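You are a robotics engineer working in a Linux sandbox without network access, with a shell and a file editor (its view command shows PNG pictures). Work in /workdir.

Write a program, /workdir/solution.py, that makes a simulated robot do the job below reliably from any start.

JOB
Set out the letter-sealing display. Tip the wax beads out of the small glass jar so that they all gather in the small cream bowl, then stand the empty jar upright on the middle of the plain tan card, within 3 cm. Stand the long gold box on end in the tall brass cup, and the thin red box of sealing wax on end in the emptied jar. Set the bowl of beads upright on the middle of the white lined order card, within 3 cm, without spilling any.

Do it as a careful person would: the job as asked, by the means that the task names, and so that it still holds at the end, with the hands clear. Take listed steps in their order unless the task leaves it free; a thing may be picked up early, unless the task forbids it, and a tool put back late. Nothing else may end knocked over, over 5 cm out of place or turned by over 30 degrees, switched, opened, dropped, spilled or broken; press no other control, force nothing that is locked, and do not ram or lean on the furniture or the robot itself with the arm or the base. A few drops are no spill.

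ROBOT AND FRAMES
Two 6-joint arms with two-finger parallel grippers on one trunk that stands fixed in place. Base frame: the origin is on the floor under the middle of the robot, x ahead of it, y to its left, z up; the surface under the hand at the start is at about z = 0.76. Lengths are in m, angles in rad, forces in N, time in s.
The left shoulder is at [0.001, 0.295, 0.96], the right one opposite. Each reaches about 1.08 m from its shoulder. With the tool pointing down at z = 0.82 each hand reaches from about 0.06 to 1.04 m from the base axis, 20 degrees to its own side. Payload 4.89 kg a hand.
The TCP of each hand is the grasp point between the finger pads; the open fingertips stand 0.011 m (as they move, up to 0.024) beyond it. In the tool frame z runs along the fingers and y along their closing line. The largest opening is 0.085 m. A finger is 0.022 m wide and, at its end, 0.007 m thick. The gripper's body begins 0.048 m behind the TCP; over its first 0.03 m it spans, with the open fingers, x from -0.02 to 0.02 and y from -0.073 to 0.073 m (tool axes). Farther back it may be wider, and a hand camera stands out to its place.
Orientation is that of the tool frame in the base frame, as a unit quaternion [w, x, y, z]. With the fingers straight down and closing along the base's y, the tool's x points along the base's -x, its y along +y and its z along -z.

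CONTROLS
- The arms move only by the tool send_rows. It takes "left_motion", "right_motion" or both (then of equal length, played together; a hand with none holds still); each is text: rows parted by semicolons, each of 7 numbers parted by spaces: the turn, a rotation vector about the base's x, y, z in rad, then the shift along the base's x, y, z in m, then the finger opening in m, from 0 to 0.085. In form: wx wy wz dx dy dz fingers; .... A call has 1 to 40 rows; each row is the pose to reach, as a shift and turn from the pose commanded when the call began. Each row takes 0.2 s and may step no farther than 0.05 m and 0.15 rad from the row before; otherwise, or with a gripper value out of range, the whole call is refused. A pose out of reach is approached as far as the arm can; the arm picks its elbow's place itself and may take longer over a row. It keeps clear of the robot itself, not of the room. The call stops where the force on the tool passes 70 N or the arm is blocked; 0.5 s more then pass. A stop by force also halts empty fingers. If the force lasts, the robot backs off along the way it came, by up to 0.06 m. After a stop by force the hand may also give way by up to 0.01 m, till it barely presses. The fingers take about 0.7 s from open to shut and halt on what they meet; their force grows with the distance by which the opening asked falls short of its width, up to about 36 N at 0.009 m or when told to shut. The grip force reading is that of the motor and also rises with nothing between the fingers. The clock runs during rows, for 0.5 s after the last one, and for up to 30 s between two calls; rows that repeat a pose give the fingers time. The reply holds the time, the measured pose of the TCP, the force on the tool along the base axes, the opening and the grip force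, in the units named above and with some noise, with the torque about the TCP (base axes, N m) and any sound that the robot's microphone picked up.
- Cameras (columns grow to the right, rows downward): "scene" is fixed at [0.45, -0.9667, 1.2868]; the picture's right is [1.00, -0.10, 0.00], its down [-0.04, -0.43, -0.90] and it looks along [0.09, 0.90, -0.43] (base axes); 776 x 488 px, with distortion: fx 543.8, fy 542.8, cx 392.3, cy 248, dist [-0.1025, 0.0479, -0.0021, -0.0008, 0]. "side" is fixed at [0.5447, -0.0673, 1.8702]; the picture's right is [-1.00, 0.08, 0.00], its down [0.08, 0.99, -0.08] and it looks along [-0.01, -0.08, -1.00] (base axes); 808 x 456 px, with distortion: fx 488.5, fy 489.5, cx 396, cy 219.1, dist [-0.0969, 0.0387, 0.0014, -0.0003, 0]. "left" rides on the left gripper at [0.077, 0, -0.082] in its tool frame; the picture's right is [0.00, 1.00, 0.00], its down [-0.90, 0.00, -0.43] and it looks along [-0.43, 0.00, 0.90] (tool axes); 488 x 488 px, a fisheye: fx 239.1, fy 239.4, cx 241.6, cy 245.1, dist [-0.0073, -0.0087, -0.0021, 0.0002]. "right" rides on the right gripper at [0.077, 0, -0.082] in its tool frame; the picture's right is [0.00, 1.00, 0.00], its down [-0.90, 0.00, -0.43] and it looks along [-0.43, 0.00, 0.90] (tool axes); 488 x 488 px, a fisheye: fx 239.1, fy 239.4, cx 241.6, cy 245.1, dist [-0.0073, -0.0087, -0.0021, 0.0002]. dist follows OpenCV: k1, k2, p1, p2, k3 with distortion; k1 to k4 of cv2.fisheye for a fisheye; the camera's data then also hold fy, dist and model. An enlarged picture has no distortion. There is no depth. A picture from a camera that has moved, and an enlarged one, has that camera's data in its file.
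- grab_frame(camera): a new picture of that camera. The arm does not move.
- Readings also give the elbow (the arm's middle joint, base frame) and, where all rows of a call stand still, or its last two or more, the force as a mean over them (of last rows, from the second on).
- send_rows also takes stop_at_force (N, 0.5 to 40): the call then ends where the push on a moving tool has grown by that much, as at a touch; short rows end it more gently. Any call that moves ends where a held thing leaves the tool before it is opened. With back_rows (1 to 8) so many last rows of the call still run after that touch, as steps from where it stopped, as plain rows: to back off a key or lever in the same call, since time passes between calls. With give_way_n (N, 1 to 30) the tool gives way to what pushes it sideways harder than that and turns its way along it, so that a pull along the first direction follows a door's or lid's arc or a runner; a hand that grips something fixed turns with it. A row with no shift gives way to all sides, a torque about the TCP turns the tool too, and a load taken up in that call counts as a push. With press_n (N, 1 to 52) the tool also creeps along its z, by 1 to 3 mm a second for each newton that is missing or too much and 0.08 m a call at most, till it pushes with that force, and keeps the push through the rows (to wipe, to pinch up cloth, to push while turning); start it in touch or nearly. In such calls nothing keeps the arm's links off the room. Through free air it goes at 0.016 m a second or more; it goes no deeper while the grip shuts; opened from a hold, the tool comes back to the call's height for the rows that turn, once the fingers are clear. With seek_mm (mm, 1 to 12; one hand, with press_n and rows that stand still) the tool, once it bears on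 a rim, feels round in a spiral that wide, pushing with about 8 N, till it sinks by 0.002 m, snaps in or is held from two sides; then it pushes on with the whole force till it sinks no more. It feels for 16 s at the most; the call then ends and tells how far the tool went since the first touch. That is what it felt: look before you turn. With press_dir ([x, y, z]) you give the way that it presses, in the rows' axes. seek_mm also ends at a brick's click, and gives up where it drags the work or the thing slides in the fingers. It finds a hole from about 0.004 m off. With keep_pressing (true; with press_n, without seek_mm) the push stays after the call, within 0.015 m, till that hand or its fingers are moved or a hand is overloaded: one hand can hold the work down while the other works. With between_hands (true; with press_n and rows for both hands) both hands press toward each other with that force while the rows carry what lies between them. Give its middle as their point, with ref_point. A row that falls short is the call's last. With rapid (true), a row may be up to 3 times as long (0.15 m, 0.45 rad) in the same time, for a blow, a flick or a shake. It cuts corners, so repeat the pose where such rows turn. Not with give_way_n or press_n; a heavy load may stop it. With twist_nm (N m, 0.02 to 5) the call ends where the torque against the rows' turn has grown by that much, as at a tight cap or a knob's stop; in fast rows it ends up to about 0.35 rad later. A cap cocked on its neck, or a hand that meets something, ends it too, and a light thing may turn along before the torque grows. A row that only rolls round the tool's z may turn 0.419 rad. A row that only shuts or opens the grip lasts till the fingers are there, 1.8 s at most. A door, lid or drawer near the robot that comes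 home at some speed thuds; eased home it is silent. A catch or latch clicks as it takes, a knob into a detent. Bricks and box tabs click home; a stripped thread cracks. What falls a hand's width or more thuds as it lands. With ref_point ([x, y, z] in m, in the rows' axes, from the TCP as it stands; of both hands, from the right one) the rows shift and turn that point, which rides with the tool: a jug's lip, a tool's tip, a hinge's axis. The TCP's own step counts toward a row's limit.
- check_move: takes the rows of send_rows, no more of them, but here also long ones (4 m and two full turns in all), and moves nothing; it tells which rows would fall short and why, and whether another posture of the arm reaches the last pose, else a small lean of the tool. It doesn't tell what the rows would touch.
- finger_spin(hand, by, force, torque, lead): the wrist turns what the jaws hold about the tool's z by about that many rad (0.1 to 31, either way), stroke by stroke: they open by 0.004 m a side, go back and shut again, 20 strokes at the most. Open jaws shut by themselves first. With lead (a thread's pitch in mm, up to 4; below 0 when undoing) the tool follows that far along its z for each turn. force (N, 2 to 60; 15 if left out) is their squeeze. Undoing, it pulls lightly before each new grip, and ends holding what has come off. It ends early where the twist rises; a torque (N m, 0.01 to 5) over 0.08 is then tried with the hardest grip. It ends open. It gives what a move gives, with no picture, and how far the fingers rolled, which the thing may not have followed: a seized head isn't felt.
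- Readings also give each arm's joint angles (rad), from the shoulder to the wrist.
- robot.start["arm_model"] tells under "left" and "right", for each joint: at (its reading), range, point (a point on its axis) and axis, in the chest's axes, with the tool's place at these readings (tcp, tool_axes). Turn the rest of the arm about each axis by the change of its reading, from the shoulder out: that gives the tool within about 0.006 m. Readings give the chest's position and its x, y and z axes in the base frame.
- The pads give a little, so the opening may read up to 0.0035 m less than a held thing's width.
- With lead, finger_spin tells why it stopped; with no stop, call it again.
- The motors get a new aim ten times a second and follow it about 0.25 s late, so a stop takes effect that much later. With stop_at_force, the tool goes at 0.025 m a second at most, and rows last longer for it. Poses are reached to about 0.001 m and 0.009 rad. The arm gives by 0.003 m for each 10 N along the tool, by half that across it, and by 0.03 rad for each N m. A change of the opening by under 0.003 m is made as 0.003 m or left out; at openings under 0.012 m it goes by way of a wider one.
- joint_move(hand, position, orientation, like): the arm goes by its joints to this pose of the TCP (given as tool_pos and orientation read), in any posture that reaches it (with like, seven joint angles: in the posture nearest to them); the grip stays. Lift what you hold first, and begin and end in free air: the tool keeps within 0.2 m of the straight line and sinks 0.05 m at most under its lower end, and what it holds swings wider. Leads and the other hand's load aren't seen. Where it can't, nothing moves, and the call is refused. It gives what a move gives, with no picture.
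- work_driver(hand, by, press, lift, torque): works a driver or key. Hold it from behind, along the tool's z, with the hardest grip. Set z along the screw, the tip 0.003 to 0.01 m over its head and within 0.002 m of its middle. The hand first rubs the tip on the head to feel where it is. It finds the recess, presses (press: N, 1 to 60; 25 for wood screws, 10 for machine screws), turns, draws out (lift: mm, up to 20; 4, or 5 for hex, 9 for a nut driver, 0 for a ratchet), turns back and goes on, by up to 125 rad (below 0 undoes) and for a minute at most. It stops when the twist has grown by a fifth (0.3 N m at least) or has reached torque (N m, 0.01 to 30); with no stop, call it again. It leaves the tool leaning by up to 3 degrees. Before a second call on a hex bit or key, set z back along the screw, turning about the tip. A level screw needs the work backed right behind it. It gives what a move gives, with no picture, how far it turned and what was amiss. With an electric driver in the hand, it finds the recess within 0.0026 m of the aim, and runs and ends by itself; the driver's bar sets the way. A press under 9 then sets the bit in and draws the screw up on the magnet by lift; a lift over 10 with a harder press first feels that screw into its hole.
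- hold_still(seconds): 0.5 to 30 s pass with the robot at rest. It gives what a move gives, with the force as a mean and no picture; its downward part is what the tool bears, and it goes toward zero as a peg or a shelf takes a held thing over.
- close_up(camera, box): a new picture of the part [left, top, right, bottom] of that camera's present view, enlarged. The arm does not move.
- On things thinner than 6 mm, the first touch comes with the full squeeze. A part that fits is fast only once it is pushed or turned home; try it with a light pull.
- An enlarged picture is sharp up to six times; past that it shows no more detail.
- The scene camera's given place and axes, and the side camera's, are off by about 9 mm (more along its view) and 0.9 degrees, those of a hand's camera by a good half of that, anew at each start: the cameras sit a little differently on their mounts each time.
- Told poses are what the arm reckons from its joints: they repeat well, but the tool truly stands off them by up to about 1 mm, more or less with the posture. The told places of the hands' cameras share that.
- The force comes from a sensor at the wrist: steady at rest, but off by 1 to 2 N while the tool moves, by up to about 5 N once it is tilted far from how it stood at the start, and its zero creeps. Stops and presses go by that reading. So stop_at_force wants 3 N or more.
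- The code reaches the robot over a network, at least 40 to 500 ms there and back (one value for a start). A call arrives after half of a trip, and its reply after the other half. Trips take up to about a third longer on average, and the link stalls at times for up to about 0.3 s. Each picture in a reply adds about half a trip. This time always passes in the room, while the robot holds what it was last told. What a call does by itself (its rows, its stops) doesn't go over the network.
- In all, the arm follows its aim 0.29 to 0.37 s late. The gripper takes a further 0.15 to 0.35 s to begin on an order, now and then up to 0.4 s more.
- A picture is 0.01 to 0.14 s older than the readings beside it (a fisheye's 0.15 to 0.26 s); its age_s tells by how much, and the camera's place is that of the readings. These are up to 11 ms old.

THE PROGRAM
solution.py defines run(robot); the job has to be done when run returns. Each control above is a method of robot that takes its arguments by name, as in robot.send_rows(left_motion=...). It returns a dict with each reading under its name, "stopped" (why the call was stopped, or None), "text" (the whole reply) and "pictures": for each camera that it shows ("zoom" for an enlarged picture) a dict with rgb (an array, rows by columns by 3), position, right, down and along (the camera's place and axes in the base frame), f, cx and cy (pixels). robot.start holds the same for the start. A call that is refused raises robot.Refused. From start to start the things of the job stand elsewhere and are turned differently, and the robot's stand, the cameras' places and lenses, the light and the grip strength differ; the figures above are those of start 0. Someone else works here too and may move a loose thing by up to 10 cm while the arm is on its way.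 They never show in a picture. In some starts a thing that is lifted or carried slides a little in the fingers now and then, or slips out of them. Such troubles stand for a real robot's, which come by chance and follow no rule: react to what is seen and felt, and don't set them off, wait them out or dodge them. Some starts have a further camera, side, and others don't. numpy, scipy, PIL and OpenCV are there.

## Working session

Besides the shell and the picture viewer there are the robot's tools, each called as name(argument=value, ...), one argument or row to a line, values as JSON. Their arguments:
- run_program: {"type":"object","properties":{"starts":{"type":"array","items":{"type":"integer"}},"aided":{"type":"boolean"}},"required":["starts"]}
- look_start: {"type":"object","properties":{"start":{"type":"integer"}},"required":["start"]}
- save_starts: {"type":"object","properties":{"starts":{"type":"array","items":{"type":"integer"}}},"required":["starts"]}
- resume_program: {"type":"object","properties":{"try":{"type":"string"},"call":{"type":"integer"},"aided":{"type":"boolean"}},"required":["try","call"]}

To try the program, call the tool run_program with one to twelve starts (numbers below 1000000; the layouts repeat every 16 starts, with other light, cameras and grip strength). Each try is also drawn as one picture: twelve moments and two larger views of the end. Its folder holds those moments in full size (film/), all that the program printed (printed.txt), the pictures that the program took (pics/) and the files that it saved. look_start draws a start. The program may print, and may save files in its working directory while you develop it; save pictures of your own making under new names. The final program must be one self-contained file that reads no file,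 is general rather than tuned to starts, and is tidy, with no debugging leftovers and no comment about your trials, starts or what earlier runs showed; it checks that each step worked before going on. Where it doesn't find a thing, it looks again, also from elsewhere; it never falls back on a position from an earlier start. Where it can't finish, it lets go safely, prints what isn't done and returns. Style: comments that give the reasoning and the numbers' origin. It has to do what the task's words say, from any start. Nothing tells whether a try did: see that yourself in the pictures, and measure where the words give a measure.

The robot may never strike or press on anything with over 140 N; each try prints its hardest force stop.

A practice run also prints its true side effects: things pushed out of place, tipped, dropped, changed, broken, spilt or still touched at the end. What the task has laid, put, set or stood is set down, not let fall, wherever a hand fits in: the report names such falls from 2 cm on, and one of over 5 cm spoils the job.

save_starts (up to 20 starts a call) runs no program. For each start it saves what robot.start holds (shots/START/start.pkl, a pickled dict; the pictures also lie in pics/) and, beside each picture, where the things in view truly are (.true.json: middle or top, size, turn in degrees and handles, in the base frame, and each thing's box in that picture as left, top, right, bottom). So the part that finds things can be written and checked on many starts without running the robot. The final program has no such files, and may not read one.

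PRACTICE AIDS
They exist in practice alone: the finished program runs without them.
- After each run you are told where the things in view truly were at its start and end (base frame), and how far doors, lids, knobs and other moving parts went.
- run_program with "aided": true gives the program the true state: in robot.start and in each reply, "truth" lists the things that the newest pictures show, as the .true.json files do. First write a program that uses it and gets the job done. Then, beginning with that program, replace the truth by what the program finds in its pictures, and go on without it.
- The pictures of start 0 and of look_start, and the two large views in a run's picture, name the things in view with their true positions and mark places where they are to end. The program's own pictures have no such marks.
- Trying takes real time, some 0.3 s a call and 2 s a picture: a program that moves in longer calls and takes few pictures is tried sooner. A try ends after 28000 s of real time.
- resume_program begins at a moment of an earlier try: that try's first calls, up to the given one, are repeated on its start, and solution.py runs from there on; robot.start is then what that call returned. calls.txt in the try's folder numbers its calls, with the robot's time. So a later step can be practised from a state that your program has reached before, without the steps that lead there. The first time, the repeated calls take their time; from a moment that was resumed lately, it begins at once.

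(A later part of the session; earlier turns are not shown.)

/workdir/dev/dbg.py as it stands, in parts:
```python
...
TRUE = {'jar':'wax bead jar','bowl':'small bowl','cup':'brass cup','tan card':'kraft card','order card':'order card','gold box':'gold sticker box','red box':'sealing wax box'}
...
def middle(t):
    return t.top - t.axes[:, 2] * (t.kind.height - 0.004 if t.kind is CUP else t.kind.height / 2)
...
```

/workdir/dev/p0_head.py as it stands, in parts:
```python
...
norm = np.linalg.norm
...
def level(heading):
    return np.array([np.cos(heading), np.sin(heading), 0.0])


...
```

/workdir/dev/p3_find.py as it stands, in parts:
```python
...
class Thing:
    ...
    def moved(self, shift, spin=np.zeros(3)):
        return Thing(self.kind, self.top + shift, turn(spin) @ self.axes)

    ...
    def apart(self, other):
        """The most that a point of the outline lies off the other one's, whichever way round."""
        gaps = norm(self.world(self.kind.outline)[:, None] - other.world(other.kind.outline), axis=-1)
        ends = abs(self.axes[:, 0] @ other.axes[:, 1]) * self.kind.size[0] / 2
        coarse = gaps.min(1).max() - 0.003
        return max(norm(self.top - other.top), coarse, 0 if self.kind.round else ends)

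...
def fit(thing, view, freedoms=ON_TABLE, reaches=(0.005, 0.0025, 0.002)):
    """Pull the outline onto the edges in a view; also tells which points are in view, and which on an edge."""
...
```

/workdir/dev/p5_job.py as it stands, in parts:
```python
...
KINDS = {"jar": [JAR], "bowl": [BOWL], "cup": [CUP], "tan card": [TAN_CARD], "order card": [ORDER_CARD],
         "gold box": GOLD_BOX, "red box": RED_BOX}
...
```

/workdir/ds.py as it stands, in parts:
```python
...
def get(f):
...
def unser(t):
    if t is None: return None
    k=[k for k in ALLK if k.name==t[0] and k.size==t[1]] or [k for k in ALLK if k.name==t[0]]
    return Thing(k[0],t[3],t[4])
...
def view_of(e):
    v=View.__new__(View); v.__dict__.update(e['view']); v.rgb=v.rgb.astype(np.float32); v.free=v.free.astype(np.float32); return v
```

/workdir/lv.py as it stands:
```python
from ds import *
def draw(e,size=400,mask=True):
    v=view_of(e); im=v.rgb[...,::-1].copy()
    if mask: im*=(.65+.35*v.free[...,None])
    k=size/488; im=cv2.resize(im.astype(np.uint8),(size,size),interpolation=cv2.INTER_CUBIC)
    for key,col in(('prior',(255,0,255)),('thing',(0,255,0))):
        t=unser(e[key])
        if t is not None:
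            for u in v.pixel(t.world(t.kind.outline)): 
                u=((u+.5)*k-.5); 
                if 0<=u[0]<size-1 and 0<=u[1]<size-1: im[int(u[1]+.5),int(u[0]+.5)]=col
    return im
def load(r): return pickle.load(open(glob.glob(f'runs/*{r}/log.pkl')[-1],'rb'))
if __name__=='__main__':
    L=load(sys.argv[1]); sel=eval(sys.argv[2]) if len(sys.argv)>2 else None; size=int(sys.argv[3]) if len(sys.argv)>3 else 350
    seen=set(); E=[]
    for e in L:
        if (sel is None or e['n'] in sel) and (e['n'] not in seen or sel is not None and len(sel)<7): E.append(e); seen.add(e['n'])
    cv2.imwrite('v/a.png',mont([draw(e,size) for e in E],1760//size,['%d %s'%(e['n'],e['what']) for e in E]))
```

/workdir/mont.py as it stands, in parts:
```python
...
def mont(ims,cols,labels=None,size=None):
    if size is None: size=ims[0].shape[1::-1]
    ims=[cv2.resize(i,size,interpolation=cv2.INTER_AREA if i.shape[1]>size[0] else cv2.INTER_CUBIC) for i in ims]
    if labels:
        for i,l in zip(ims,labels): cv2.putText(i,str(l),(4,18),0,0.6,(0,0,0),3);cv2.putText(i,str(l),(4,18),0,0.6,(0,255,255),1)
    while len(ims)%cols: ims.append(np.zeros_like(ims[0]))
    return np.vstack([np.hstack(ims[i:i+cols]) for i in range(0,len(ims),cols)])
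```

run_program(
  starts=[128,129,130,131,132,133,134,135,136,137,138,139],
  aided=true,
)

```text
start 128: the program ran to its end; ended at 468 s after 239 calls; force stops 0; side effects: none; picture: runs/025_start128/film.png
truly, at the start (base frame, m): wax bead jar middle [0.408, -0.303, 0.802], turned 60.0 degrees; small bowl middle [0.336, -0.167, 0.784], turned 78.0 degrees; kraft card middle [0.55, 0.03, 0.76], turned -93.0 degrees; gold sticker box middle [0.867, 0.083, 0.775], turned -92.0 degrees; brass cup top [1.024, -0.077, 0.764], turned -90.0 degrees; sealing wax box middle [0.887, -0.027, 0.783], turned 8.0 degrees; bead jar top [0.408, -0.303, 0.764], turned 60.0 degrees; order card middle [0.75, -0.205, 0.76], turned -88.0 degrees; backing card middle [0.59, -0.36, 0.761], turned -92.0 degrees; sticker pack middle [0.632, 0.232, 0.825], turned -90.0 degrees; sticker pack middle [0.546, 0.245, 0.817], turned -90.0 degrees; sticker pack middle [0.574, 0.25, 0.819], turned -90.0 degrees; sticker pack middle [0.588, 0.255, 0.821], turned -90.0 degrees; sticker pack middle [0.616, 0.248, 0.817], turned -90.0 degrees; sticker pack middle [0.659, 0.234, 0.822], turned -90.0 degrees; sticker pack middle [0.645, 0.245, 0.819], turned -90.0 degrees
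truly, at the end (base frame, m): wax bead jar middle [0.55, 0.03, 0.803], turned 60.0 degrees; small bowl middle [0.75, -0.203, 0.785], turned 16.0 degrees; kraft card middle [0.55, 0.03, 0.76], turned -93.0 degrees; gold sticker box middle [1.03, -0.076, 0.814], turned 101.0 degrees; brass cup top [1.024, -0.077, 0.764], turned -90.0 degrees; sealing wax box middle [0.55, 0.029, 0.819], turned 30.0 degrees; bead jar top [0.55, 0.03, 0.765], turned 60.0 degrees; order card middle [0.75, -0.205, 0.76], turned -88.0 degrees; wrapping cloth middle [0.389, -0.581, 0.76], its own corners [[0.233, -0.422, 0.761], [0.231, -0.725, 0.761], [0.535, -0.733, 0.761], [0.537, -0.431, 0.761]], 100% lying open
truly, parts that move: postal scale tare button slides from 0 (shut) to 2 (open) mm: -0 at the start, -0 to -0 on the way, -0 at the end; stamp frame slides from 0 (shut) to 14 (open) mm: -0 at the start, -0 to -0 on the way, -0 at the end

start 129: the program ran to its end; ended at 520 s after 244 calls; force stops 0; side effects: none; picture: runs/025_start129/film.png
truly, at the start (base frame, m): wax bead jar middle [0.372, -0.21, 0.802], turned 49.0 degrees; small bowl middle [0.371, 0.079, 0.784], turned 124.0 degrees; kraft card middle [0.5, 0.08, 0.76], turned -93.0 degrees; gold sticker box middle [0.817, 0.133, 0.775], turned -92.0 degrees; brass cup top [0.974, -0.027, 0.764], turned -90.0 degrees; sealing wax box middle [0.812, 0.172, 0.783], turned -90.0 degrees; bead jar top [0.372, -0.21, 0.764], turned 49.0 degrees; order card middle [0.7, -0.155, 0.76], turned -88.0 degrees; sticker pack middle [0.582, 0.282, 0.825], turned -90.0 degrees; sticker pack middle [0.538, 0.305, 0.821], turned -90.0 degrees; sticker pack middle [0.524, 0.3, 0.819], turned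 -90.0 degrees; sticker pack middle [0.609, 0.284, 0.822], turned -90.0 degrees; sticker pack middle [0.496, 0.295, 0.817], turned -90.0 degrees; sticker pack middle [0.566, 0.298, 0.817], turned -90.0 degrees; sticker pack middle [0.595, 0.295, 0.819], turned -90.0 degrees; sticker pack middle [0.552, 0.313, 0.817], turned -90.0 degrees
truly, at the end (base frame, m): wax bead jar middle [0.501, 0.08, 0.803], turned 31.0 degrees; small bowl middle [0.702, -0.156, 0.785], turned 88.0 degrees; kraft card middle [0.5, 0.08, 0.76], turned -93.0 degrees; gold sticker box middle [0.982, -0.026, 0.814], turned 90.0 degrees; brass cup top [0.974, -0.027, 0.764], turned -90.0 degrees; sealing wax box middle [0.502, 0.081, 0.819], turned 162.0 degrees; bead jar top [0.501, 0.08, 0.765], turned 31.0 degrees; order card middle [0.7, -0.155, 0.76], turned -88.0 degrees; wrapping cloth middle [0.339, -0.531, 0.76], its own corners [[0.183, -0.372, 0.761], [0.181, -0.675, 0.761], [0.485, -0.683, 0.761], [0.487, -0.381, 0.761]], 100% lying open; postal scale tare button middle [0.529, -0.605, 0.779], slid to -0.0 (shut 0.0, open 0.002); sticker pack middle [0.496, 0.295, 0.817], turned -90.0 degrees; sticker pack middle [0.524, 0.3, 0.819], turned -90.0 degrees; sticker pack middle [0.538, 0.305, 0.821], turned -90.0 degrees; sticker pack middle [0.552, 0.313, 0.817], turned -90.0 degrees
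truly, parts that move: stamp frame slides from 0 (shut) to 14 (open) mm: -0 at the start, -0 to -0 on the way, -0 at the end; postal scale tare button slides from 0 (shut) to 2 (open) mm: -0 at the start, -0 to -0 on the way, -0 at the end

start 130: the program ran to its end; ended at 475 s after 241 calls; force stops 0; side effects: none; picture: runs/025_start130/film.png
truly, at the start (base frame, m): wax bead jar middle [0.375, -0.347, 0.802], turned -123.0 degrees; small bowl middle [0.337, -0.056, 0.784], turned -24.0 degrees; kraft card middle [0.5, 0.03, 0.76], turned -93.0 degrees; gold sticker box middle [0.817, 0.083, 0.775], turned -92.0 degrees; brass cup top [0.974, -0.077, 0.764], turned -90.0 degrees; sealing wax box middle [0.812, 0.122, 0.783], turned -90.0 degrees; bead jar top [0.375, -0.347, 0.764], turned -123.0 degrees; order card middle [0.7, -0.205, 0.76], turned -88.0 degrees; sticker pack middle [0.582, 0.232, 0.825], turned -90.0 degrees; sticker pack middle [0.609, 0.234, 0.822], turned -90.0 degrees; sticker pack middle [0.538, 0.255, 0.821], turned -90.0 degrees; sticker pack middle [0.524, 0.25, 0.819], turned -90.0 degrees; sticker pack middle [0.595, 0.245, 0.819], turned -90.0 degrees; sticker pack middle [0.566, 0.248, 0.817], turned -90.0 degrees; sticker pack middle [0.496, 0.245, 0.817], turned -90.0 degrees; sticker pack middle [0.552, 0.263, 0.817], turned -90.0 degrees
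truly, at the end (base frame, m): wax bead jar middle [0.5, 0.03, 0.803], turned -123.0 degrees; small bowl middle [0.7, -0.204, 0.785], turned -72.0 degrees; kraft card middle [0.5, 0.03, 0.76], turned -93.0 degrees; gold sticker box middle [0.98, -0.075, 0.814], turned 101.0 degrees; brass cup top [0.974, -0.077, 0.764], turned -90.0 degrees; sealing wax box middle [0.502, 0.031, 0.819], turned 162.0 degrees; bead jar top [0.5, 0.03, 0.765], turned -123.0 degrees; order card middle [0.7, -0.205, 0.76], turned -88.0 degrees; wrapping cloth middle [0.339, -0.581, 0.76], its own corners [[0.183, -0.422, 0.761], [0.181, -0.725, 0.761], [0.485, -0.733, 0.761], [0.487, -0.431, 0.761]], 100% lying open; postal scale tare button middle [0.529, -0.655, 0.779], slid to -0.0 (shut 0.0, open 0.002)
truly, parts that move: stamp frame slides from 0 (shut) to 14 (open) mm: -0 at the start, -0 to -0 on the way, -0 at the end; postal scale tare button slides from 0 (shut) to 2 (open) mm: -0 at the start, -0 to -0 on the way, -0 at the end; top pink notebook cover turns from 0 (shut) to 180 (open) degrees: -0 at the start, -0 to -0 on the way, -0 at the end

start 131: the program ran to its end; ended at 497 s after 222 calls; force stops 0; side effects: none; picture: runs/025_start131/film.png
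truly, at the start (base frame, m): wax bead jar middle [0.398, -0.371, 0.802], turned -176.0 degrees; small bowl middle [0.376, -0.196, 0.784], turned -156.0 degrees; kraft card middle [0.55, -0.02, 0.76], turned -93.0 degrees; gold sticker box middle [0.87, -0.053, 0.775], turned 6.0 degrees; brass cup top [1.024, -0.127, 0.764], turned -90.0 degrees; sealing wax box middle [0.862, 0.072, 0.783], turned -90.0 degrees; bead jar top [0.398, -0.371, 0.764], turned -176.0 degrees; order card middle [0.75, -0.255, 0.76], turned -88.0 degrees; sticker pack middle [0.546, 0.195, 0.817], turned -90.0 degrees; sticker pack middle [0.574, 0.2, 0.819], turned -90.0 degrees; sticker pack middle [0.632, 0.182, 0.825], turned -90.0 degrees; sticker pack middle [0.588, 0.205, 0.821], turned -90.0 degrees; sticker pack middle [0.616, 0.198, 0.817], turned -90.0 degrees; sticker pack middle [0.602, 0.213, 0.817], turned -90.0 degrees; sticker pack middle [0.659, 0.184, 0.822], turned -90.0 degrees; sticker pack middle [0.645, 0.195, 0.819], turned -90.0 degrees
truly, at the end (base frame, m): wax bead jar middle [0.55, -0.019, 0.803], turned -164.0 degrees; small bowl middle [0.749, -0.254, 0.785], turned 157.0 degrees; kraft card middle [0.55, -0.02, 0.76], turned -93.0 degrees; gold sticker box middle [1.032, -0.129, 0.814], turned 94.0 degrees; brass cup top [1.024, -0.127, 0.764], turned -90.0 degrees; sealing wax box middle [0.55, -0.019, 0.819], turned -150.0 degrees; bead jar top [0.55, -0.019, 0.765], turned -164.0 degrees; order card middle [0.75, -0.255, 0.76], turned -88.0 degrees; wrapping cloth middle [0.389, -0.631, 0.76], its own corners [[0.233, -0.472, 0.761], [0.231, -0.775, 0.761], [0.535, -0.783, 0.761], [0.537, -0.481, 0.761]], 100% lying open
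truly, parts that move: stamp frame slides from 0 (shut) to 14 (open) mm: -0 at the start, -0 to -0 on the way, -0 at the end; postal scale tare button slides from 0 (shut) to 2 (open) mm: -0 at the start, -0 to -0 on the way, -0 at the end; top pink notebook cover turns from 0 (shut) to 180 (open) degrees: -0 at the start, -0 to -0 on the way, -0 at the end

start 132: the program ran to its end; ended at 436 s after 241 calls; force stops 0; side effects: none; picture: runs/025_start132/film.png
truly, at the start (base frame, m): wax bead jar middle [0.332, -0.214, 0.802], turned -44.0 degrees; small bowl middle [0.315, -0.095, 0.784], turned 96.0 degrees; kraft card middle [0.5, 0.08, 0.76], turned -93.0 degrees; gold sticker box middle [0.817, 0.133, 0.775], turned -92.0 degrees; brass cup top [0.974, -0.027, 0.764], turned -90.0 degrees; sealing wax box middle [0.812, 0.172, 0.783], turned -90.0 degrees; bead jar top [0.332, -0.214, 0.764], turned -44.0 degrees; order card middle [0.7, -0.155, 0.76], turned -88.0 degrees; sticker pack middle [0.582, 0.282, 0.825], turned -90.0 degrees; sticker pack middle [0.609, 0.284, 0.822], turned -90.0 degrees; sticker pack middle [0.595, 0.295, 0.819], turned -90.0 degrees; sticker pack middle [0.566, 0.298, 0.817], turned -90.0 degrees; sticker pack middle [0.538, 0.305, 0.821], turned -90.0 degrees; sticker pack middle [0.552, 0.313, 0.817], turned -90.0 degrees; sticker pack middle [0.524, 0.3, 0.819], turned -90.0 degrees; sticker pack middle [0.496, 0.295, 0.817], turned -90.0 degrees
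truly, at the end (base frame, m): wax bead jar middle [0.5, 0.081, 0.803], turned -68.0 degrees; small bowl middle [0.701, -0.155, 0.785], turned 61.0 degrees; kraft card middle [0.5, 0.08, 0.76], turned -93.0 degrees; gold sticker box middle [0.98, -0.027, 0.814], turned 90.0 degrees; brass cup top [0.974, -0.027, 0.764], turned -90.0 degrees; sealing wax box middle [0.499, 0.079, 0.819], turned 174.0 degrees; bead jar top [0.5, 0.081, 0.765], turned -68.0 degrees; order card middle [0.7, -0.155, 0.76], turned -88.0 degrees; wrapping cloth middle [0.339, -0.531, 0.76], its own corners [[0.183, -0.372, 0.761], [0.181, -0.675, 0.761], [0.485, -0.683, 0.761], [0.487, -0.381, 0.761]], 100% lying open; sticker pack middle [0.496, 0.295, 0.817], turned -90.0 degrees; sticker pack middle [0.524, 0.3, 0.819], turned -90.0 degrees; sticker pack middle [0.538, 0.305, 0.821], turned -90.0 degrees; sticker pack middle [0.552, 0.313, 0.817], turned -90.0 degrees
truly, parts that move: stamp frame slides from 0 (shut) to 14 (open) mm: -0 at the start, -0 to -0 on the way, -0 at the end; postal scale tare button slides from 0 (shut) to 2 (open) mm: -0 at the start, -0 to -0 on the way, -0 at the end

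start 133: the program ran to its end; ended at 466 s after 248 calls; force stops 0; side effects: none; picture: runs/025_start133/film.png
truly, at the start (base frame, m): wax bead jar middle [0.357, -0.213, 0.802], turned -75.0 degrees; small bowl middle [0.346, 0.091, 0.784], turned -26.0 degrees; kraft card middle [0.5, 0.18, 0.76], turned -93.0 degrees; gold sticker box middle [0.817, 0.233, 0.775], turned -92.0 degrees; brass cup top [0.974, 0.073, 0.764], turned -90.0 degrees; sealing wax box middle [0.812, 0.272, 0.783], turned -90.0 degrees; bead jar top [0.357, -0.213, 0.764], turned -75.0 degrees; order card middle [0.7, -0.055, 0.76], turned -88.0 degrees; sticker pack middle [0.582, 0.382, 0.825], turned -90.0 degrees; sticker pack middle [0.496, 0.395, 0.817], turned -90.0 degrees; sticker pack middle [0.524, 0.4, 0.819], turned -90.0 degrees; sticker pack middle [0.538, 0.405, 0.821], turned -90.0 degrees; sticker pack middle [0.566, 0.398, 0.817], turned -90.0 degrees; sticker pack middle [0.609, 0.384, 0.822], turned -90.0 degrees; sticker pack middle [0.552, 0.413, 0.817], turned -90.0 degrees; sticker pack middle [0.595, 0.395, 0.819], turned -90.0 degrees
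truly, at the end (base frame, m): wax bead jar middle [0.499, 0.181, 0.803], turned -171.0 degrees; small bowl middle [0.699, -0.056, 0.785], turned -61.0 degrees; kraft card middle [0.5, 0.18, 0.76], turned -93.0 degrees; gold sticker box middle [0.981, 0.071, 0.814], turned 101.0 degrees; brass cup top [0.974, 0.073, 0.764], turned -90.0 degrees; sealing wax box middle [0.499, 0.178, 0.819], turned -6.0 degrees; bead jar top [0.499, 0.181, 0.765], turned -171.0 degrees; order card middle [0.7, -0.055, 0.76], turned -88.0 degrees; sticker pack middle [0.496, 0.395, 0.817], turned -90.0 degrees; sticker pack middle [0.524, 0.4, 0.819], turned -90.0 degrees; sticker pack middle [0.538, 0.405, 0.821], turned -90.0 degrees; wrapping cloth middle [0.339, -0.431, 0.76], its own corners [[0.183, -0.272, 0.761], [0.181, -0.575, 0.761], [0.485, -0.583, 0.761], [0.487, -0.281, 0.761]], 100% lying open; sticker pack middle [0.552, 0.413, 0.817], turned -90.0 degrees; postal scale tare button middle [0.529, -0.505, 0.779], slid to -0.0 (shut 0.0, open 0.002); sticker pack middle [0.566, 0.398, 0.817], turned -90.0 degrees; sticker pack middle [0.582, 0.382, 0.825], turned -90.0 degrees
truly, parts that move: postal scale tare button slides from 0 (shut) to 2 (open) mm: -0 at the start, -0 to -0 on the way, -0 at the end; stamp frame slides from 0 (shut) to 14 (open) mm: -0 at the start, -0 to -0 on the way, -0 at the end; second small drawer slides from 0 (shut) to 50 (open) mm: 0 at the start, 0 to 0 on the way, 0 at the end

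start 134: the program ran to its end; ended at 438 s after 228 calls; force stops 0; side effects: none; picture: runs/025_start134/film.png
truly, at the start (base frame, m): wax bead jar middle [0.382, -0.141, 0.802], turned -137.0 degrees; small bowl middle [0.321, 0.156, 0.784], turned 63.0 degrees; kraft card middle [0.5, 0.18, 0.76], turned -93.0 degrees; gold sticker box middle [0.816, 0.125, 0.775], turned -169.0 degrees; brass cup top [0.974, 0.073, 0.764], turned -90.0 degrees; sealing wax box middle [0.812, 0.272, 0.783], turned -90.0 degrees; bead jar top [0.382, -0.141, 0.764], turned -137.0 degrees; order card middle [0.7, -0.055, 0.76], turned -88.0 degrees; sticker pack middle [0.582, 0.382, 0.825], turned -90.0 degrees; sticker pack middle [0.609, 0.384, 0.822], turned -90.0 degrees; sticker pack middle [0.595, 0.395, 0.819], turned -90.0 degrees; sticker pack middle [0.566, 0.398, 0.817], turned -90.0 degrees; sticker pack middle [0.538, 0.405, 0.821], turned -90.0 degrees; sticker pack middle [0.524, 0.4, 0.819], turned -90.0 degrees; sticker pack middle [0.552, 0.413, 0.817], turned -90.0 degrees; sticker pack middle [0.496, 0.395, 0.817], turned -90.0 degrees
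truly, at the end (base frame, m): wax bead jar middle [0.5, 0.181, 0.803], turned 114.0 degrees; small bowl middle [0.699, -0.054, 0.785], turned 29.0 degrees; kraft card middle [0.5, 0.18, 0.76], turned -93.0 degrees; gold sticker box middle [0.98, 0.081, 0.814], turned -37.0 degrees; brass cup top [0.974, 0.073, 0.764], turned -90.0 degrees; sealing wax box middle [0.502, 0.182, 0.819], turned -162.0 degrees; bead jar top [0.5, 0.181, 0.765], turned 114.0 degrees; order card middle [0.7, -0.055, 0.76], turned -88.0 degrees; sticker pack middle [0.496, 0.395, 0.817], turned -90.0 degrees; sticker pack middle [0.524, 0.4, 0.819], turned -90.0 degrees; sticker pack middle [0.538, 0.405, 0.821], turned -90.0 degrees; wrapping cloth middle [0.339, -0.431, 0.76], its own corners [[0.183, -0.272, 0.761], [0.181, -0.575, 0.761], [0.485, -0.583, 0.761], [0.487, -0.281, 0.761]], 100% lying open; sticker pack middle [0.552, 0.413, 0.817], turned -90.0 degrees; postal scale tare button middle [0.529, -0.505, 0.779], slid to -0.0 (shut 0.0, open 0.002); sticker pack middle [0.566, 0.398, 0.817], turned -90.0 degrees; sticker pack middle [0.582, 0.382, 0.825], turned -90.0 degrees
truly, parts that move: postal scale tare button slides from 0 (shut) to 2 (open) mm: -0 at the start, -0 to -0 on the way, -0 at the end; stamp frame slides from 0 (shut) to 14 (open) mm: -0 at the start, -0 to -0 on the way, -0 at the end; second small drawer slides from 0 (shut) to 50 (open) mm: 0 at the start, 0 to 0 on the way, 0 at the end

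start 135: the program ran to its end; ended at 434 s after 239 calls; force stops 0; side effects: none; picture: runs/025_start135/film.png
truly, at the start (base frame, m): wax bead jar middle [0.284, -0.266, 0.802], turned -153.0 degrees; small bowl middle [0.363, 0.016, 0.784], turned -97.0 degrees; kraft card middle [0.5, 0.08, 0.76], turned -93.0 degrees; gold sticker box middle [0.817, 0.133, 0.775], turned -92.0 degrees; brass cup top [0.974, -0.027, 0.764], turned -90.0 degrees; sealing wax box middle [0.812, 0.172, 0.783], turned -90.0 degrees; bead jar top [0.284, -0.266, 0.764], turned -153.0 degrees; order card middle [0.7, -0.155, 0.76], turned -88.0 degrees; small print middle [0.694, -0.32, 0.761], its own corners [[0.625, -0.278, 0.76], [0.628, -0.367, 0.76], [0.763, -0.363, 0.76], [0.76, -0.273, 0.76]], 100% lying open; sticker pack middle [0.582, 0.282, 0.825], turned -90.0 degrees; paste pot lid middle [0.77, -0.45, 0.787], turned -90.0 degrees; sticker pack middle [0.609, 0.284, 0.822], turned -90.0 degrees; sticker pack middle [0.524, 0.3, 0.819], turned -90.0 degrees; sticker pack middle [0.538, 0.305, 0.821], turned -90.0 degrees; sticker pack middle [0.566, 0.298, 0.817], turned -90.0 degrees; sticker pack middle [0.496, 0.295, 0.817], turned -90.0 degrees
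truly, at the end (base frame, m): wax bead jar middle [0.499, 0.081, 0.803], turned 146.0 degrees; small bowl middle [0.7, -0.154, 0.785], turned -122.0 degrees; kraft card middle [0.5, 0.08, 0.76], turned -93.0 degrees; gold sticker box middle [0.98, -0.027, 0.814], turned 89.0 degrees; brass cup top [0.974, -0.027, 0.764], turned -90.0 degrees; sealing wax box middle [0.5, 0.083, 0.819], turned 174.0 degrees; bead jar top [0.499, 0.081, 0.765], turned 146.0 degrees; order card middle [0.7, -0.155, 0.76], turned -88.0 degrees; wrapping cloth middle [0.339, -0.531, 0.76], its own corners [[0.183, -0.372, 0.761], [0.181, -0.675, 0.761], [0.485, -0.683, 0.761], [0.487, -0.381, 0.761]], 100% lying open; postal scale tare button middle [0.529, -0.605, 0.779], slid to -0.0 (shut 0.0, open 0.002); sticker pack middle [0.496, 0.295, 0.817], turned -90.0 degrees; sticker pack middle [0.524, 0.3, 0.819], turned -90.0 degrees; sticker pack middle [0.538, 0.305, 0.821], turned -90.0 degrees; sticker pack middle [0.552, 0.313, 0.817], turned -90.0 degrees
truly, parts that move: stamp frame slides from 0 (shut) to 14 (open) mm: -0 at the start, -0 to -0 on the way, -0 at the end; postal scale tare button slides from 0 (shut) to 2 (open) mm: -0 at the start, -0 to -0 on the way, -0 at the end

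start 136: the program ran to its end; ended at 436 s after 242 calls; force stops 0; side effects: none; picture: runs/025_start136/film.png
truly, at the start (base frame, m): wax bead jar middle [0.342, -0.199, 0.802], turned 172.0 degrees; small bowl middle [0.321, 0.051, 0.784], turned 69.0 degrees; kraft card middle [0.5, 0.08, 0.76], turned -93.0 degrees; gold sticker box middle [0.817, 0.133, 0.775], turned -92.0 degrees; brass cup top [0.974, -0.027, 0.764], turned -90.0 degrees; sealing wax box middle [0.812, 0.172, 0.783], turned -90.0 degrees; bead jar top [0.342, -0.199, 0.764], turned 172.0 degrees; order card middle [0.7, -0.155, 0.76], turned -88.0 degrees; sticker pack middle [0.582, 0.282, 0.825], turned -90.0 degrees; sticker pack middle [0.524, 0.3, 0.819], turned -90.0 degrees; sticker pack middle [0.538, 0.305, 0.821], turned -90.0 degrees; sticker pack middle [0.496, 0.295, 0.817], turned -90.0 degrees; sticker pack middle [0.566, 0.298, 0.817], turned -90.0 degrees; sticker pack middle [0.609, 0.284, 0.822], turned -90.0 degrees; sticker pack middle [0.552, 0.313, 0.817], turned -90.0 degrees; sticker pack middle [0.595, 0.295, 0.819], turned -90.0 degrees
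truly, at the end (base frame, m): wax bead jar middle [0.5, 0.08, 0.803], turned 70.0 degrees; small bowl middle [0.701, -0.154, 0.785], turned 21.0 degrees; kraft card middle [0.5, 0.08, 0.76], turned -93.0 degrees; gold sticker box middle [0.982, -0.027, 0.814], turned 90.0 degrees; brass cup top [0.974, -0.027, 0.764], turned -90.0 degrees; sealing wax box middle [0.5, 0.079, 0.819], turned 162.0 degrees; bead jar top [0.5, 0.08, 0.765], turned 70.0 degrees; order card middle [0.7, -0.155, 0.76], turned -88.0 degrees; wrapping cloth middle [0.339, -0.531, 0.76], its own corners [[0.183, -0.372, 0.761], [0.181, -0.675, 0.761], [0.485, -0.683, 0.761], [0.487, -0.381, 0.761]], 100% lying open; sticker pack middle [0.496, 0.295, 0.817], turned -90.0 degrees; sticker pack middle [0.524, 0.3, 0.819], turned -90.0 degrees; sticker pack middle [0.538, 0.305, 0.821], turned -90.0 degrees; sticker pack middle [0.552, 0.313, 0.817], turned -90.0 degrees
truly, parts that move: stamp frame slides from 0 (shut) to 14 (open) mm: -0 at the start, -0 to -0 on the way, -0 at the end; postal scale tare button slides from 0 (shut) to 2 (open) mm: -0 at the start, -0 to -0 on the way, -0 at the end

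start 137: the program ran to its end; ended at 520 s after 239 calls; force stops 0; side effects: none; picture: runs/025_start137/film.png
truly, at the start (base frame, m): wax bead jar middle [0.392, -0.202, 0.802], turned -23.0 degrees; small bowl middle [0.421, -0.02, 0.784], turned -84.0 degrees; kraft card middle [0.55, 0.08, 0.76], turned -93.0 degrees; gold sticker box middle [0.867, 0.133, 0.775], turned -92.0 degrees; brass cup top [1.024, -0.027, 0.764], turned -90.0 degrees; sealing wax box middle [0.862, 0.172, 0.783], turned -90.0 degrees; bead jar top [0.392, -0.202, 0.764], turned -23.0 degrees; order card middle [0.75, -0.155, 0.76], turned -88.0 degrees; sticker pack middle [0.546, 0.295, 0.817], turned -90.0 degrees; sticker pack middle [0.574, 0.3, 0.819], turned -90.0 degrees; sticker pack middle [0.632, 0.282, 0.825], turned -90.0 degrees; sticker pack middle [0.588, 0.305, 0.821], turned -90.0 degrees; sticker pack middle [0.616, 0.298, 0.817], turned -90.0 degrees; sticker pack middle [0.602, 0.313, 0.817], turned -90.0 degrees; sticker pack middle [0.659, 0.284, 0.822], turned -90.0 degrees; sticker pack middle [0.645, 0.295, 0.819], turned -90.0 degrees
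truly, at the end (base frame, m): wax bead jar middle [0.551, 0.078, 0.803], turned -11.0 degrees; small bowl middle [0.751, -0.155, 0.785], turned -121.0 degrees; kraft card middle [0.55, 0.08, 0.76], turned -93.0 degrees; gold sticker box middle [1.027, -0.023, 0.814], turned 138.0 degrees; brass cup top [1.024, -0.027, 0.764], turned -90.0 degrees; sealing wax box middle [0.551, 0.078, 0.819], turned -162.0 degrees; bead jar top [0.551, 0.078, 0.765], turned -11.0 degrees; order card middle [0.75, -0.156, 0.76], turned -88.0 degrees; wrapping cloth middle [0.389, -0.531, 0.76], its own corners [[0.233, -0.372, 0.761], [0.231, -0.675, 0.761], [0.535, -0.683, 0.761], [0.537, -0.381, 0.761]], 100% lying open; postal scale tare button middle [0.579, -0.605, 0.779], slid to -0.0 (shut 0.0, open 0.002); sticker pack middle [0.546, 0.295, 0.817], turned -90.0 degrees
truly, parts that move: stamp frame slides from 0 (shut) to 14 (open) mm: -0 at the start, -0 to -0 on the way, -0 at the end; postal scale tare button slides from 0 (shut) to 2 (open) mm: -0 at the start, -0 to -0 on the way, -0 at the end

start 138: the program ran to its end; ended at 421 s after 228 calls; force stops 0; side effects: none; picture: runs/025_start138/film.png
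truly, at the start (base frame, m): wax bead jar middle [0.308, -0.352, 0.802], turned -57.0 degrees; small bowl middle [0.456, -0.149, 0.784], turned -84.0 degrees; kraft card middle [0.55, -0.02, 0.76], turned -93.0 degrees; gold sticker box middle [0.866, -0.015, 0.775], turned -2.0 degrees; brass cup top [1.024, -0.127, 0.764], turned -90.0 degrees; sealing wax box middle [0.862, 0.072, 0.783], turned -90.0 degrees; bead jar top [0.308, -0.352, 0.764], turned -57.0 degrees; order card middle [0.75, -0.255, 0.76], turned -88.0 degrees; sticker pack middle [0.546, 0.195, 0.817], turned -90.0 degrees; sticker pack middle [0.574, 0.2, 0.819], turned -90.0 degrees; sticker pack middle [0.588, 0.205, 0.821], turned -90.0 degrees; sticker pack middle [0.632, 0.182, 0.825], turned -90.0 degrees; sticker pack middle [0.616, 0.198, 0.817], turned -90.0 degrees; sticker pack middle [0.602, 0.213, 0.817], turned -90.0 degrees; sticker pack middle [0.659, 0.184, 0.822], turned -90.0 degrees; sticker pack middle [0.645, 0.195, 0.819], turned -90.0 degrees
truly, at the end (base frame, m): wax bead jar middle [0.551, -0.019, 0.803], turned -45.0 degrees; small bowl middle [0.752, -0.258, 0.785], turned -85.0 degrees; kraft card middle [0.55, -0.02, 0.76], turned -93.0 degrees; gold sticker box middle [1.033, -0.129, 0.814], turned 77.0 degrees; brass cup top [1.024, -0.127, 0.764], turned -90.0 degrees; sealing wax box middle [0.552, -0.02, 0.819], turned -150.0 degrees; bead jar top [0.551, -0.019, 0.765], turned -45.0 degrees; order card middle [0.75, -0.255, 0.76], turned -88.0 degrees; wrapping cloth middle [0.389, -0.631, 0.76], its own corners [[0.233, -0.472, 0.761], [0.231, -0.775, 0.761], [0.535, -0.783, 0.761], [0.537, -0.481, 0.761]], 100% lying open
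truly, parts that move: wrapping drawer slides from 0 (shut) to 300 (open) mm: 0 at the start, 0 to 0 on the way, 0 at the end; stamp frame slides from 0 (shut) to 14 (open) mm: -0 at the start, -0 to -0 on the way, -0 at the end; postal scale tare button slides from 0 (shut) to 2 (open) mm: -0 at the start, -0 to -0 on the way, -0 at the end; top pink notebook cover turns from 0 (shut) to 180 (open) degrees: -0 at the start, -0 to -0 on the way, -0 at the end; bottom pink notebook cover turns from 0 (shut) to 180 (open) degrees: -0 at the start, -0 to -0 on the way, -0 at the end

start 139: the program ran to its end; ended at 397 s after 213 calls; force stops 0; side effects: none; picture: runs/025_start139/film.png
truly, at the start (base frame, m): wax bead jar middle [0.387, -0.345, 0.802], turned 152.0 degrees; small bowl middle [0.344, -0.031, 0.784], turned 66.0 degrees; kraft card middle [0.5, 0.03, 0.76], turned -93.0 degrees; gold sticker box middle [0.81, -0.04, 0.775], turned 176.0 degrees; brass cup top [0.974, -0.077, 0.764], turned -90.0 degrees; sealing wax box middle [0.812, 0.122, 0.783], turned -90.0 degrees; bead jar top [0.387, -0.345, 0.764], turned 152.0 degrees; order card middle [0.7, -0.205, 0.76], turned -88.0 degrees; sticker pack middle [0.582, 0.232, 0.825], turned -90.0 degrees; sticker pack middle [0.609, 0.234, 0.822], turned -90.0 degrees; sticker pack middle [0.595, 0.245, 0.819], turned -90.0 degrees; sticker pack middle [0.538, 0.255, 0.821], turned -90.0 degrees; sticker pack middle [0.566, 0.248, 0.817], turned -90.0 degrees; sticker pack middle [0.524, 0.25, 0.819], turned -90.0 degrees; sticker pack middle [0.552, 0.263, 0.817], turned -90.0 degrees; sticker pack middle [0.496, 0.245, 0.817], turned -90.0 degrees
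truly, at the end (base frame, m): wax bead jar middle [0.498, 0.029, 0.803], turned 152.0 degrees; small bowl middle [0.344, -0.031, 0.784], turned 66.0 degrees; kraft card middle [0.5, 0.03, 0.76], turned -93.0 degrees; gold sticker box middle [0.817, -0.045, 0.775], turned 177.0 degrees; brass cup top [0.974, -0.077, 0.764], turned -90.0 degrees; sealing wax box middle [0.812, 0.122, 0.783], turned -90.0 degrees; bead jar top [0.498, 0.029, 0.765], turned 152.0 degrees; order card middle [0.7, -0.205, 0.76], turned -88.0 degrees; wrapping cloth middle [0.339, -0.581, 0.76], its own corners [[0.183, -0.422, 0.761], [0.181, -0.725, 0.761], [0.485, -0.733, 0.761], [0.487, -0.431, 0.761]], 100% lying open; postal scale tare button middle [0.529, -0.655, 0.779], slid to -0.0 (shut 0.0, open 0.002)
truly, parts that move: stamp frame slides from 0 (shut) to 14 (open) mm: -0 at the start, -0 to -0 on the way, -0 at the end; postal scale tare button slides from 0 (shut) to 2 (open) mm: -0 at the start, -0 to -0 on the way, -0 at the end; top pink notebook cover turns from 0 (shut) to 180 (open) degrees: -0 at the start, -0 to -0 on the way, -0 at the end
Mishap: the cup isn't under the gold box
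Mishap: the cup isn't under the gold box
Mishap: the cup isn't under the gold box
Mishap: the cup isn't under the gold box
Not done: gold box to cup, red box to jar, bowl to order card, finding the cup, finding the gold box
```

```bash
cd /workdir; sed -n '/grasp gold/,$p' runs/025_start139/log.txt | cut -c1-125 | grep -v zoom | head -50; N=$(grep 'spot cup' runs/025_start139/log.txt | cut -d' ' -f1 | tr -d '#' | head -8 | paste -sd,); python - <<E
from lv import *
L=load('025_start139'); E=[e for e in L if e['what']=='spot' and e['name']=='cup'][2:10]
cv2.imwrite('v/a.png',mont([draw(e,440) for e in E],4,['%d %.2f'%(e['n'],e['score']) for e in E]))
E
```

```text
#104 t218 grasp gold box cost 4.49 left head -94 lean 29 open 0.046 [0.8135 0.003  0.7884]
#109 t234 spot gold box [ 0.8086 -0.0397  0.7755] err[-1.4 0.3 0.5] tilt 0 s1.00
#109 t234 spot cup [ 0.9746 -0.0768  0.764 ] err[0.6 0.2 0.0] tilt None s1.00
#109 t234 spot red box [ 0.7971 -0.0452  0.783 ] err[-14.9 -167.2 0.0] tilt 0 s0.00
#112 t238 spot gold box [ 0.8086 -0.0394  0.7755] err[-1.4 0.6 0.5] tilt 0 s1.00
#112 t238 spot cup [ 0.8815 -0.0865  0.764 ] err[-92.5 -9.5 0.0] tilt None s0.10
#112 t238 spot red box [ 0.8109 -0.0201  0.767 ] err[-1.1 -142.1 -16.0] tilt 0 s0.02
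#114 t245 width 0.0376 28.9
#117 t246 held gold box [ 0.8081 -0.0402  0.7754] err[-0.9 -0.2 -0.6] tilt 0/0 d0.6 turn 0.0
#121 t252 held gold box [ 0.8087 -0.0252  0.8914] err[-1.3 0.8 -0.6] tilt 0/1 d0.4 turn 0.8
#121 t252 spot cup [ 0.9745 -0.0769  0.764 ] err[0.5 0.1 0.0] tilt None s1.00
#121 t252 aim cup 1.6398 156.0000
#125 t257 held gold box [ 0.851  -0.0497  0.9723] err[-0.0 0.3 -0.7] tilt 35/36 d1.0 turn 1.0
#125 t257 spot cup [0.7993 0.1195 0.764 ] err[-174.7 196.5 0.0] tilt None s0.00
#129 t262 held gold box [ 0.909  -0.066   0.9809] err[-0.0 -0.0 0.9] tilt 67/67 d1.1 turn 0.6
#129 t262 spot cup [ 0.9746 -0.077   0.764 ] err[0.6 0.0 -46.0] tilt 0 s1.00
#133 t268 held gold box [ 0.9806 -0.0814  0.929 ] err[1.6 -0.4 1.0] tilt 90/88 d0.8 turn 2.0
#133 t268 spot cup [ 0.9752 -0.0771  0.764 ] err[1.2 -0.1 -46.0] tilt 0 s0.45
#133 t268 TROUBLE the cup isn't under the gold box
#135 t270 mishap gold box [ 0.9803 -0.0802  0.9281] err[1.3 0.8 0.1] tilt 90
#135 t270 width 0.0376 29.0 [ 0.9676 -0.0745  0.9721]
#140 t273 held gold box [ 0.9805 -0.0814  0.929 ] err[1.5 -0.4 1.0] tilt 90/88 d0.1 turn 0.0
#140 t273 spot cup [ 0.9752 -0.077   0.764 ] err[1.2 -0.0 -46.0] tilt 0 s0.45
#140 t273 aim cup 1.6633 156.0000
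#140 t273 TROUBLE the cup isn't under the gold box
#142 t276 mishap gold box [ 0.9803 -0.0801  0.9281] err[1.3 0.9 0.1] tilt 90
#142 t276 width 0.0376 28.8 [ 0.9676 -0.0745  0.9721]
#147 t279 held gold box [ 0.9804 -0.0814  0.929 ] err[0.4 -0.4 1.0] tilt 90/89 d0.1 turn 0.3
#150 t295 STOP send_rows stopped in row 11 (left hand): the force on the tool changed by as much as 
#150 t295 down 0.0009 [ 1.5 -0.9  1.8] [-0.16  0.19 -0.16]
#152 t296 low gold box [ 0.8161 -0.0401  0.7765] err[0.1 -0.1 -0.5] tilt 2
#153 t298 released 0.0432 0.0430
#157 t306 seek cup [ 0.9731 -0.0777  0.764 ] err[-0.9 -0.7 -46.0] tilt 0 s0.83
#160 t310 seek cup [ 0.9729 -0.0775  0.764 ] err[-1.1 -0.5 0.0] tilt None s0.93
#163 t314 seek gold box [ 0.815  -0.0393  0.7755] err[-1.0 0.7 0.5] tilt 0 s1.00
#163 t314 grasp gold box cost 4.51 left head -93 lean 29 open 0.052 [0.8176 0.0047 0.7884]
#167 t324 spot gold box [ 0.8153 -0.0392  0.7755] err[-0.7 0.8 0.5] tilt 0 s1.00
#167 t324 spot cup [ 0.975  -0.0768  0.764 ] err[1.0 0.2 0.0] tilt None s1.00
#167 t324 spot red box [0.8614 0.0056 0.783 ] err[49.4 -116.4 0.0] tilt 0 s0.07
#170 t328 spot gold box [ 0.8151 -0.0391  0.7755] err[-0.9 0.9 0.5] tilt 0 s1.00
#170 t328 spot cup [ 0.8255 -0.0929  0.764 ] err[-148.5 -15.9 0.0] tilt None s0.06
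#170 t328 spot red box [ 0.8046 -0.028   0.783 ] err[-7.4 -150.0 0.0] tilt 0 s0.05
#172 t335 width 0.0376 29.9
#175 t336 held gold box [ 0.8143 -0.0402  0.7751] err[-0.7 -0.2 0.1] tilt 0/0 d1.8 turn 0.1
#179 t342 held gold box [ 0.8149 -0.0259  0.8916] err[-1.1 0.1 -0.4] tilt 0/0 d0.4 turn 0.0
#179 t342 spot cup [ 0.9748 -0.0772  0.764 ] err[0.8 -0.2 0.0] tilt None s1.00
#179 t342 aim cup 1.3436 156.0000
#183 t348 held gold box [ 0.8536 -0.0503  0.9718] err[-0.4 -0.3 -1.2] tilt 36/36 d0.9 turn 0.3
#183 t348 spot cup [0.7999 0.1195 0.764 ] err[-174.1 196.5 0.0] tilt None s0.00
#187 t353 held gold box [ 0.9086 -0.0656  0.9807] err[0.6 0.4 0.7] tilt 67/66 d1.1 turn 0.7
```

View /workdir/v/a.png

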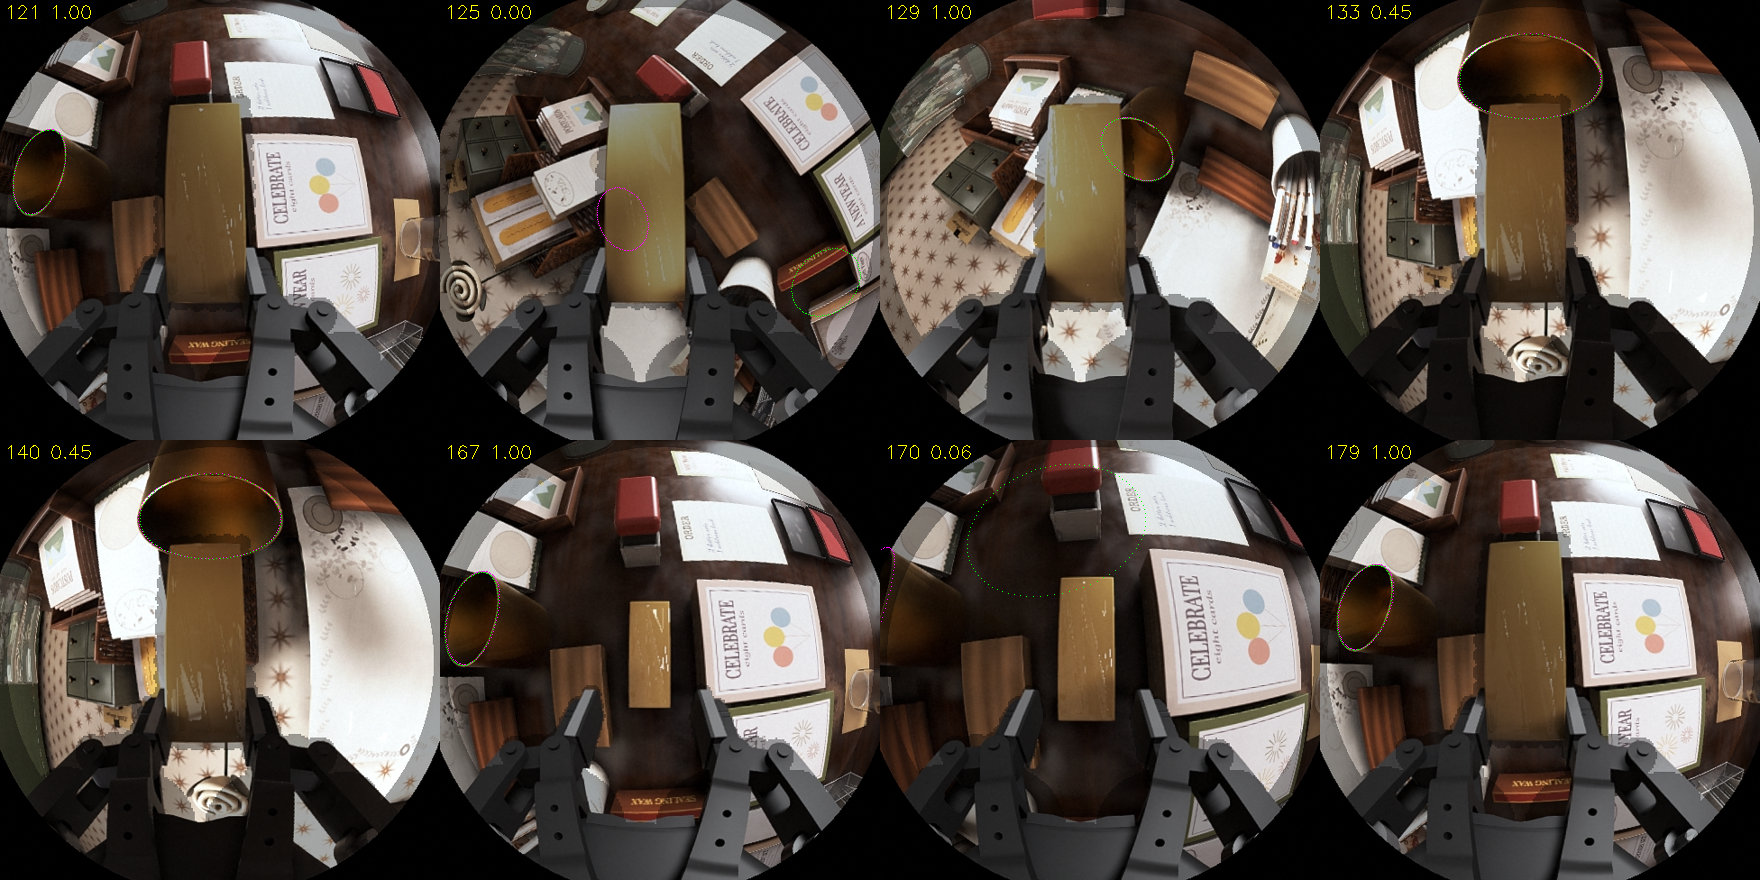

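```bash
cd /workdir && cat > t33.py <<'E'
from lv import *
def entries():
    if not os.path.exists('/tmp/spots.pkl'):
        S=[]
        for f in sorted(glob.glob('runs/017*/log.pkl')+glob.glob('runs/020*/log.pkl')+glob.glob('runs/02[5-9]*/log.pkl')):
            for e in pickle.load(open(f,'rb')):
                if e['what']=='spot':
                    e['run']=f[5:-8]; T=e['truth'].get(TRUE[e['name']]); e['truth']=None
                    if T: e['true']=np.array(T.get('centre',T.get('top'))); S.append(e)
        pickle.dump(S,open('/tmp/spots.pkl','wb'))
    return pickle.load(open('/tmp/spots.pkl','rb'))
def report(S,names):
    for name in names:
        rows=[]
        for e in S:
            if e['name']!=name: continue
            p=unser(e['prior'])
            if norm((middle(p)-e['true'])[:2])>.004: continue
            v=view_of(e); f,seen,hit=fit(p,v)
            if seen.mean()>.3:
                s=v.eye-p.top
                # the same outline 15 mm off, as a decoy
                dec=max((lambda r:r[2].sum()/max(r[1].sum(),1)*(r[1].mean()>.3)*(r[0].apart(q)<.007))(fit(q,v)) for q in [p.moved(.02*level(a)) for a in (0.3,2.4,4.5)])
                rows.append((hit.sum()/seen.sum(),seen.mean(),norm(s[:2])/s[2],1000*norm((middle(f)-e['true'])[:2]),dec,e['run'],e['n']))
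        rows.sort(); h=np.array([r[:5] for r in rows])
        print(name,len(rows),'hit pct 1/5/25/50',np.percentile(h[:,0],[1,5,25,50]).round(2),'err mean/p95 %.2f %.2f'%(h[:,3].mean(),np.percentile(h[:,3],95)),'decoy p95/max',np.percentile(h[:,4],[95,100]).round(2))
        print('   ','; '.join('%s#%d %.2f(seen %.2f slant %.1f)'%(r[5][-3:],r[6],*r[:3]) for r in rows[:7]),flush=True)
if __name__=='__main__': report(entries(),list(KINDS))
E
OMP_NUM_THREADS=1 python t33.py
```

```text
jar 270 hit pct 1/5/25/50 [0.73 0.8  0.94 1.  ] err mean/p95 1.19 2.43 decoy p95/max [0.47 0.58]
    137#178 0.57(seen 0.44 slant 1.2); 123#105 0.60(seen 1.00 slant 0.0); 133#106 0.72(seen 1.00 slant 0.0); 129#104 0.73(seen 1.00 slant 0.0); 125#179 0.74(seen 0.48 slant 1.3); 134#109 0.74(seen 1.00 slant 0.0); 118#165 0.75(seen 0.33 slant 1.1)
bowl 198 hit pct 1/5/25/50 [0.82 0.89 0.96 1.  ] err mean/p95 1.41 2.62 decoy p95/max [0.59 0.63]
    t97#76 0.81(seen 1.00 slant 2.4); 106#73 0.82(seen 0.86 slant 2.0); 129#73 0.82(seen 1.00 slant 2.4); 138#79 0.83(seen 1.00 slant 2.0); 131#212 0.86(seen 1.00 slant 0.0); 132#231 0.88(seen 1.00 slant 0.0); 130#73 0.88(seen 1.00 slant 2.4)
cup 195 hit pct 1/5/25/50 [0.66 0.76 0.88 0.94] err mean/p95 1.21 2.31 decoy p95/max [0.34 0.4 ]
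    t96#127 0.55(seen 0.85 slant 1.5); 139#191 0.65(seen 0.68 slant 1.2); 139#198 0.66(seen 0.68 slant 1.2); 139#133 0.67(seen 0.70 slant 1.2); t97#142 0.68(seen 1.00 slant 1.5); 139#140 0.69(seen 0.70 slant 1.2); 110#143 0.71(seen 0.73 slant 1.4)
tan card 128 hit pct 1/5/25/50 [0.86 0.96 1.   1.  ] err mean/p95 1.17 2.70 decoy p95/max [0.61 0.7 ]
    118#94 0.83(seen 0.77 slant 1.1); 118#97 0.86(seen 0.33 slant 0.7); 106#89 0.87(seen 1.00 slant 1.6); 138#94 0.87(seen 1.00 slant 1.6); 117#91 0.93(seen 0.74 slant 1.1); 136#90 0.95(seen 0.58 slant 0.8); 120#91 0.95(seen 0.59 slant 0.8)
order card 97 hit pct 1/5/25/50 [0.78 0.86 1.   1.  ] err mean/p95 1.19 2.50 decoy p95/max [0.67 0.71]
    132#218 0.78(seen 0.42 slant 1.1); t99#200 0.78(seen 0.46 slant 1.7); 123#232 0.84(seen 0.34 slant 1.0); 128#213 0.85(seen 0.36 slant 2.4); 131#196 0.86(seen 0.50 slant 1.8); 124#216 0.86(seen 0.40 slant 1.8); 130#215 0.89(seen 0.51 slant 1.7)
gold box 95 hit pct 1/5/25/50 [0.97 1.   1.   1.  ] err mean/p95 0.99 1.90 decoy p95/max [0.69 0.73]
    123#113 0.85(seen 1.00 slant 0.1); 137#106 0.98(seen 1.00 slant 0.5); 130#126 0.99(seen 1.00 slant 0.0); 137#109 1.00(seen 0.82 slant 0.7); 133#113 1.00(seen 0.83 slant 0.7); 136#110 1.00(seen 0.83 slant 0.7); 130#112 1.00(seen 0.83 slant 0.8)
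red box 151 hit pct 1/5/25/50 [0.9  0.97 1.   1.  ] err mean/p95 1.04 2.15 decoy p95/max [0.83 1.  ]
    128#108 0.79(seen 1.00 slant 0.6); 128#111 0.86(seen 1.00 slant 0.8); 100#116 0.95(seen 1.00 slant 0.8); 117#123 0.96(seen 1.00 slant 0.5); 100#110 0.96(seen 1.00 slant 0.5); 130#112 0.96(seen 1.00 slant 0.7); 100#113 0.96(seen 1.00 slant 0.8)
```

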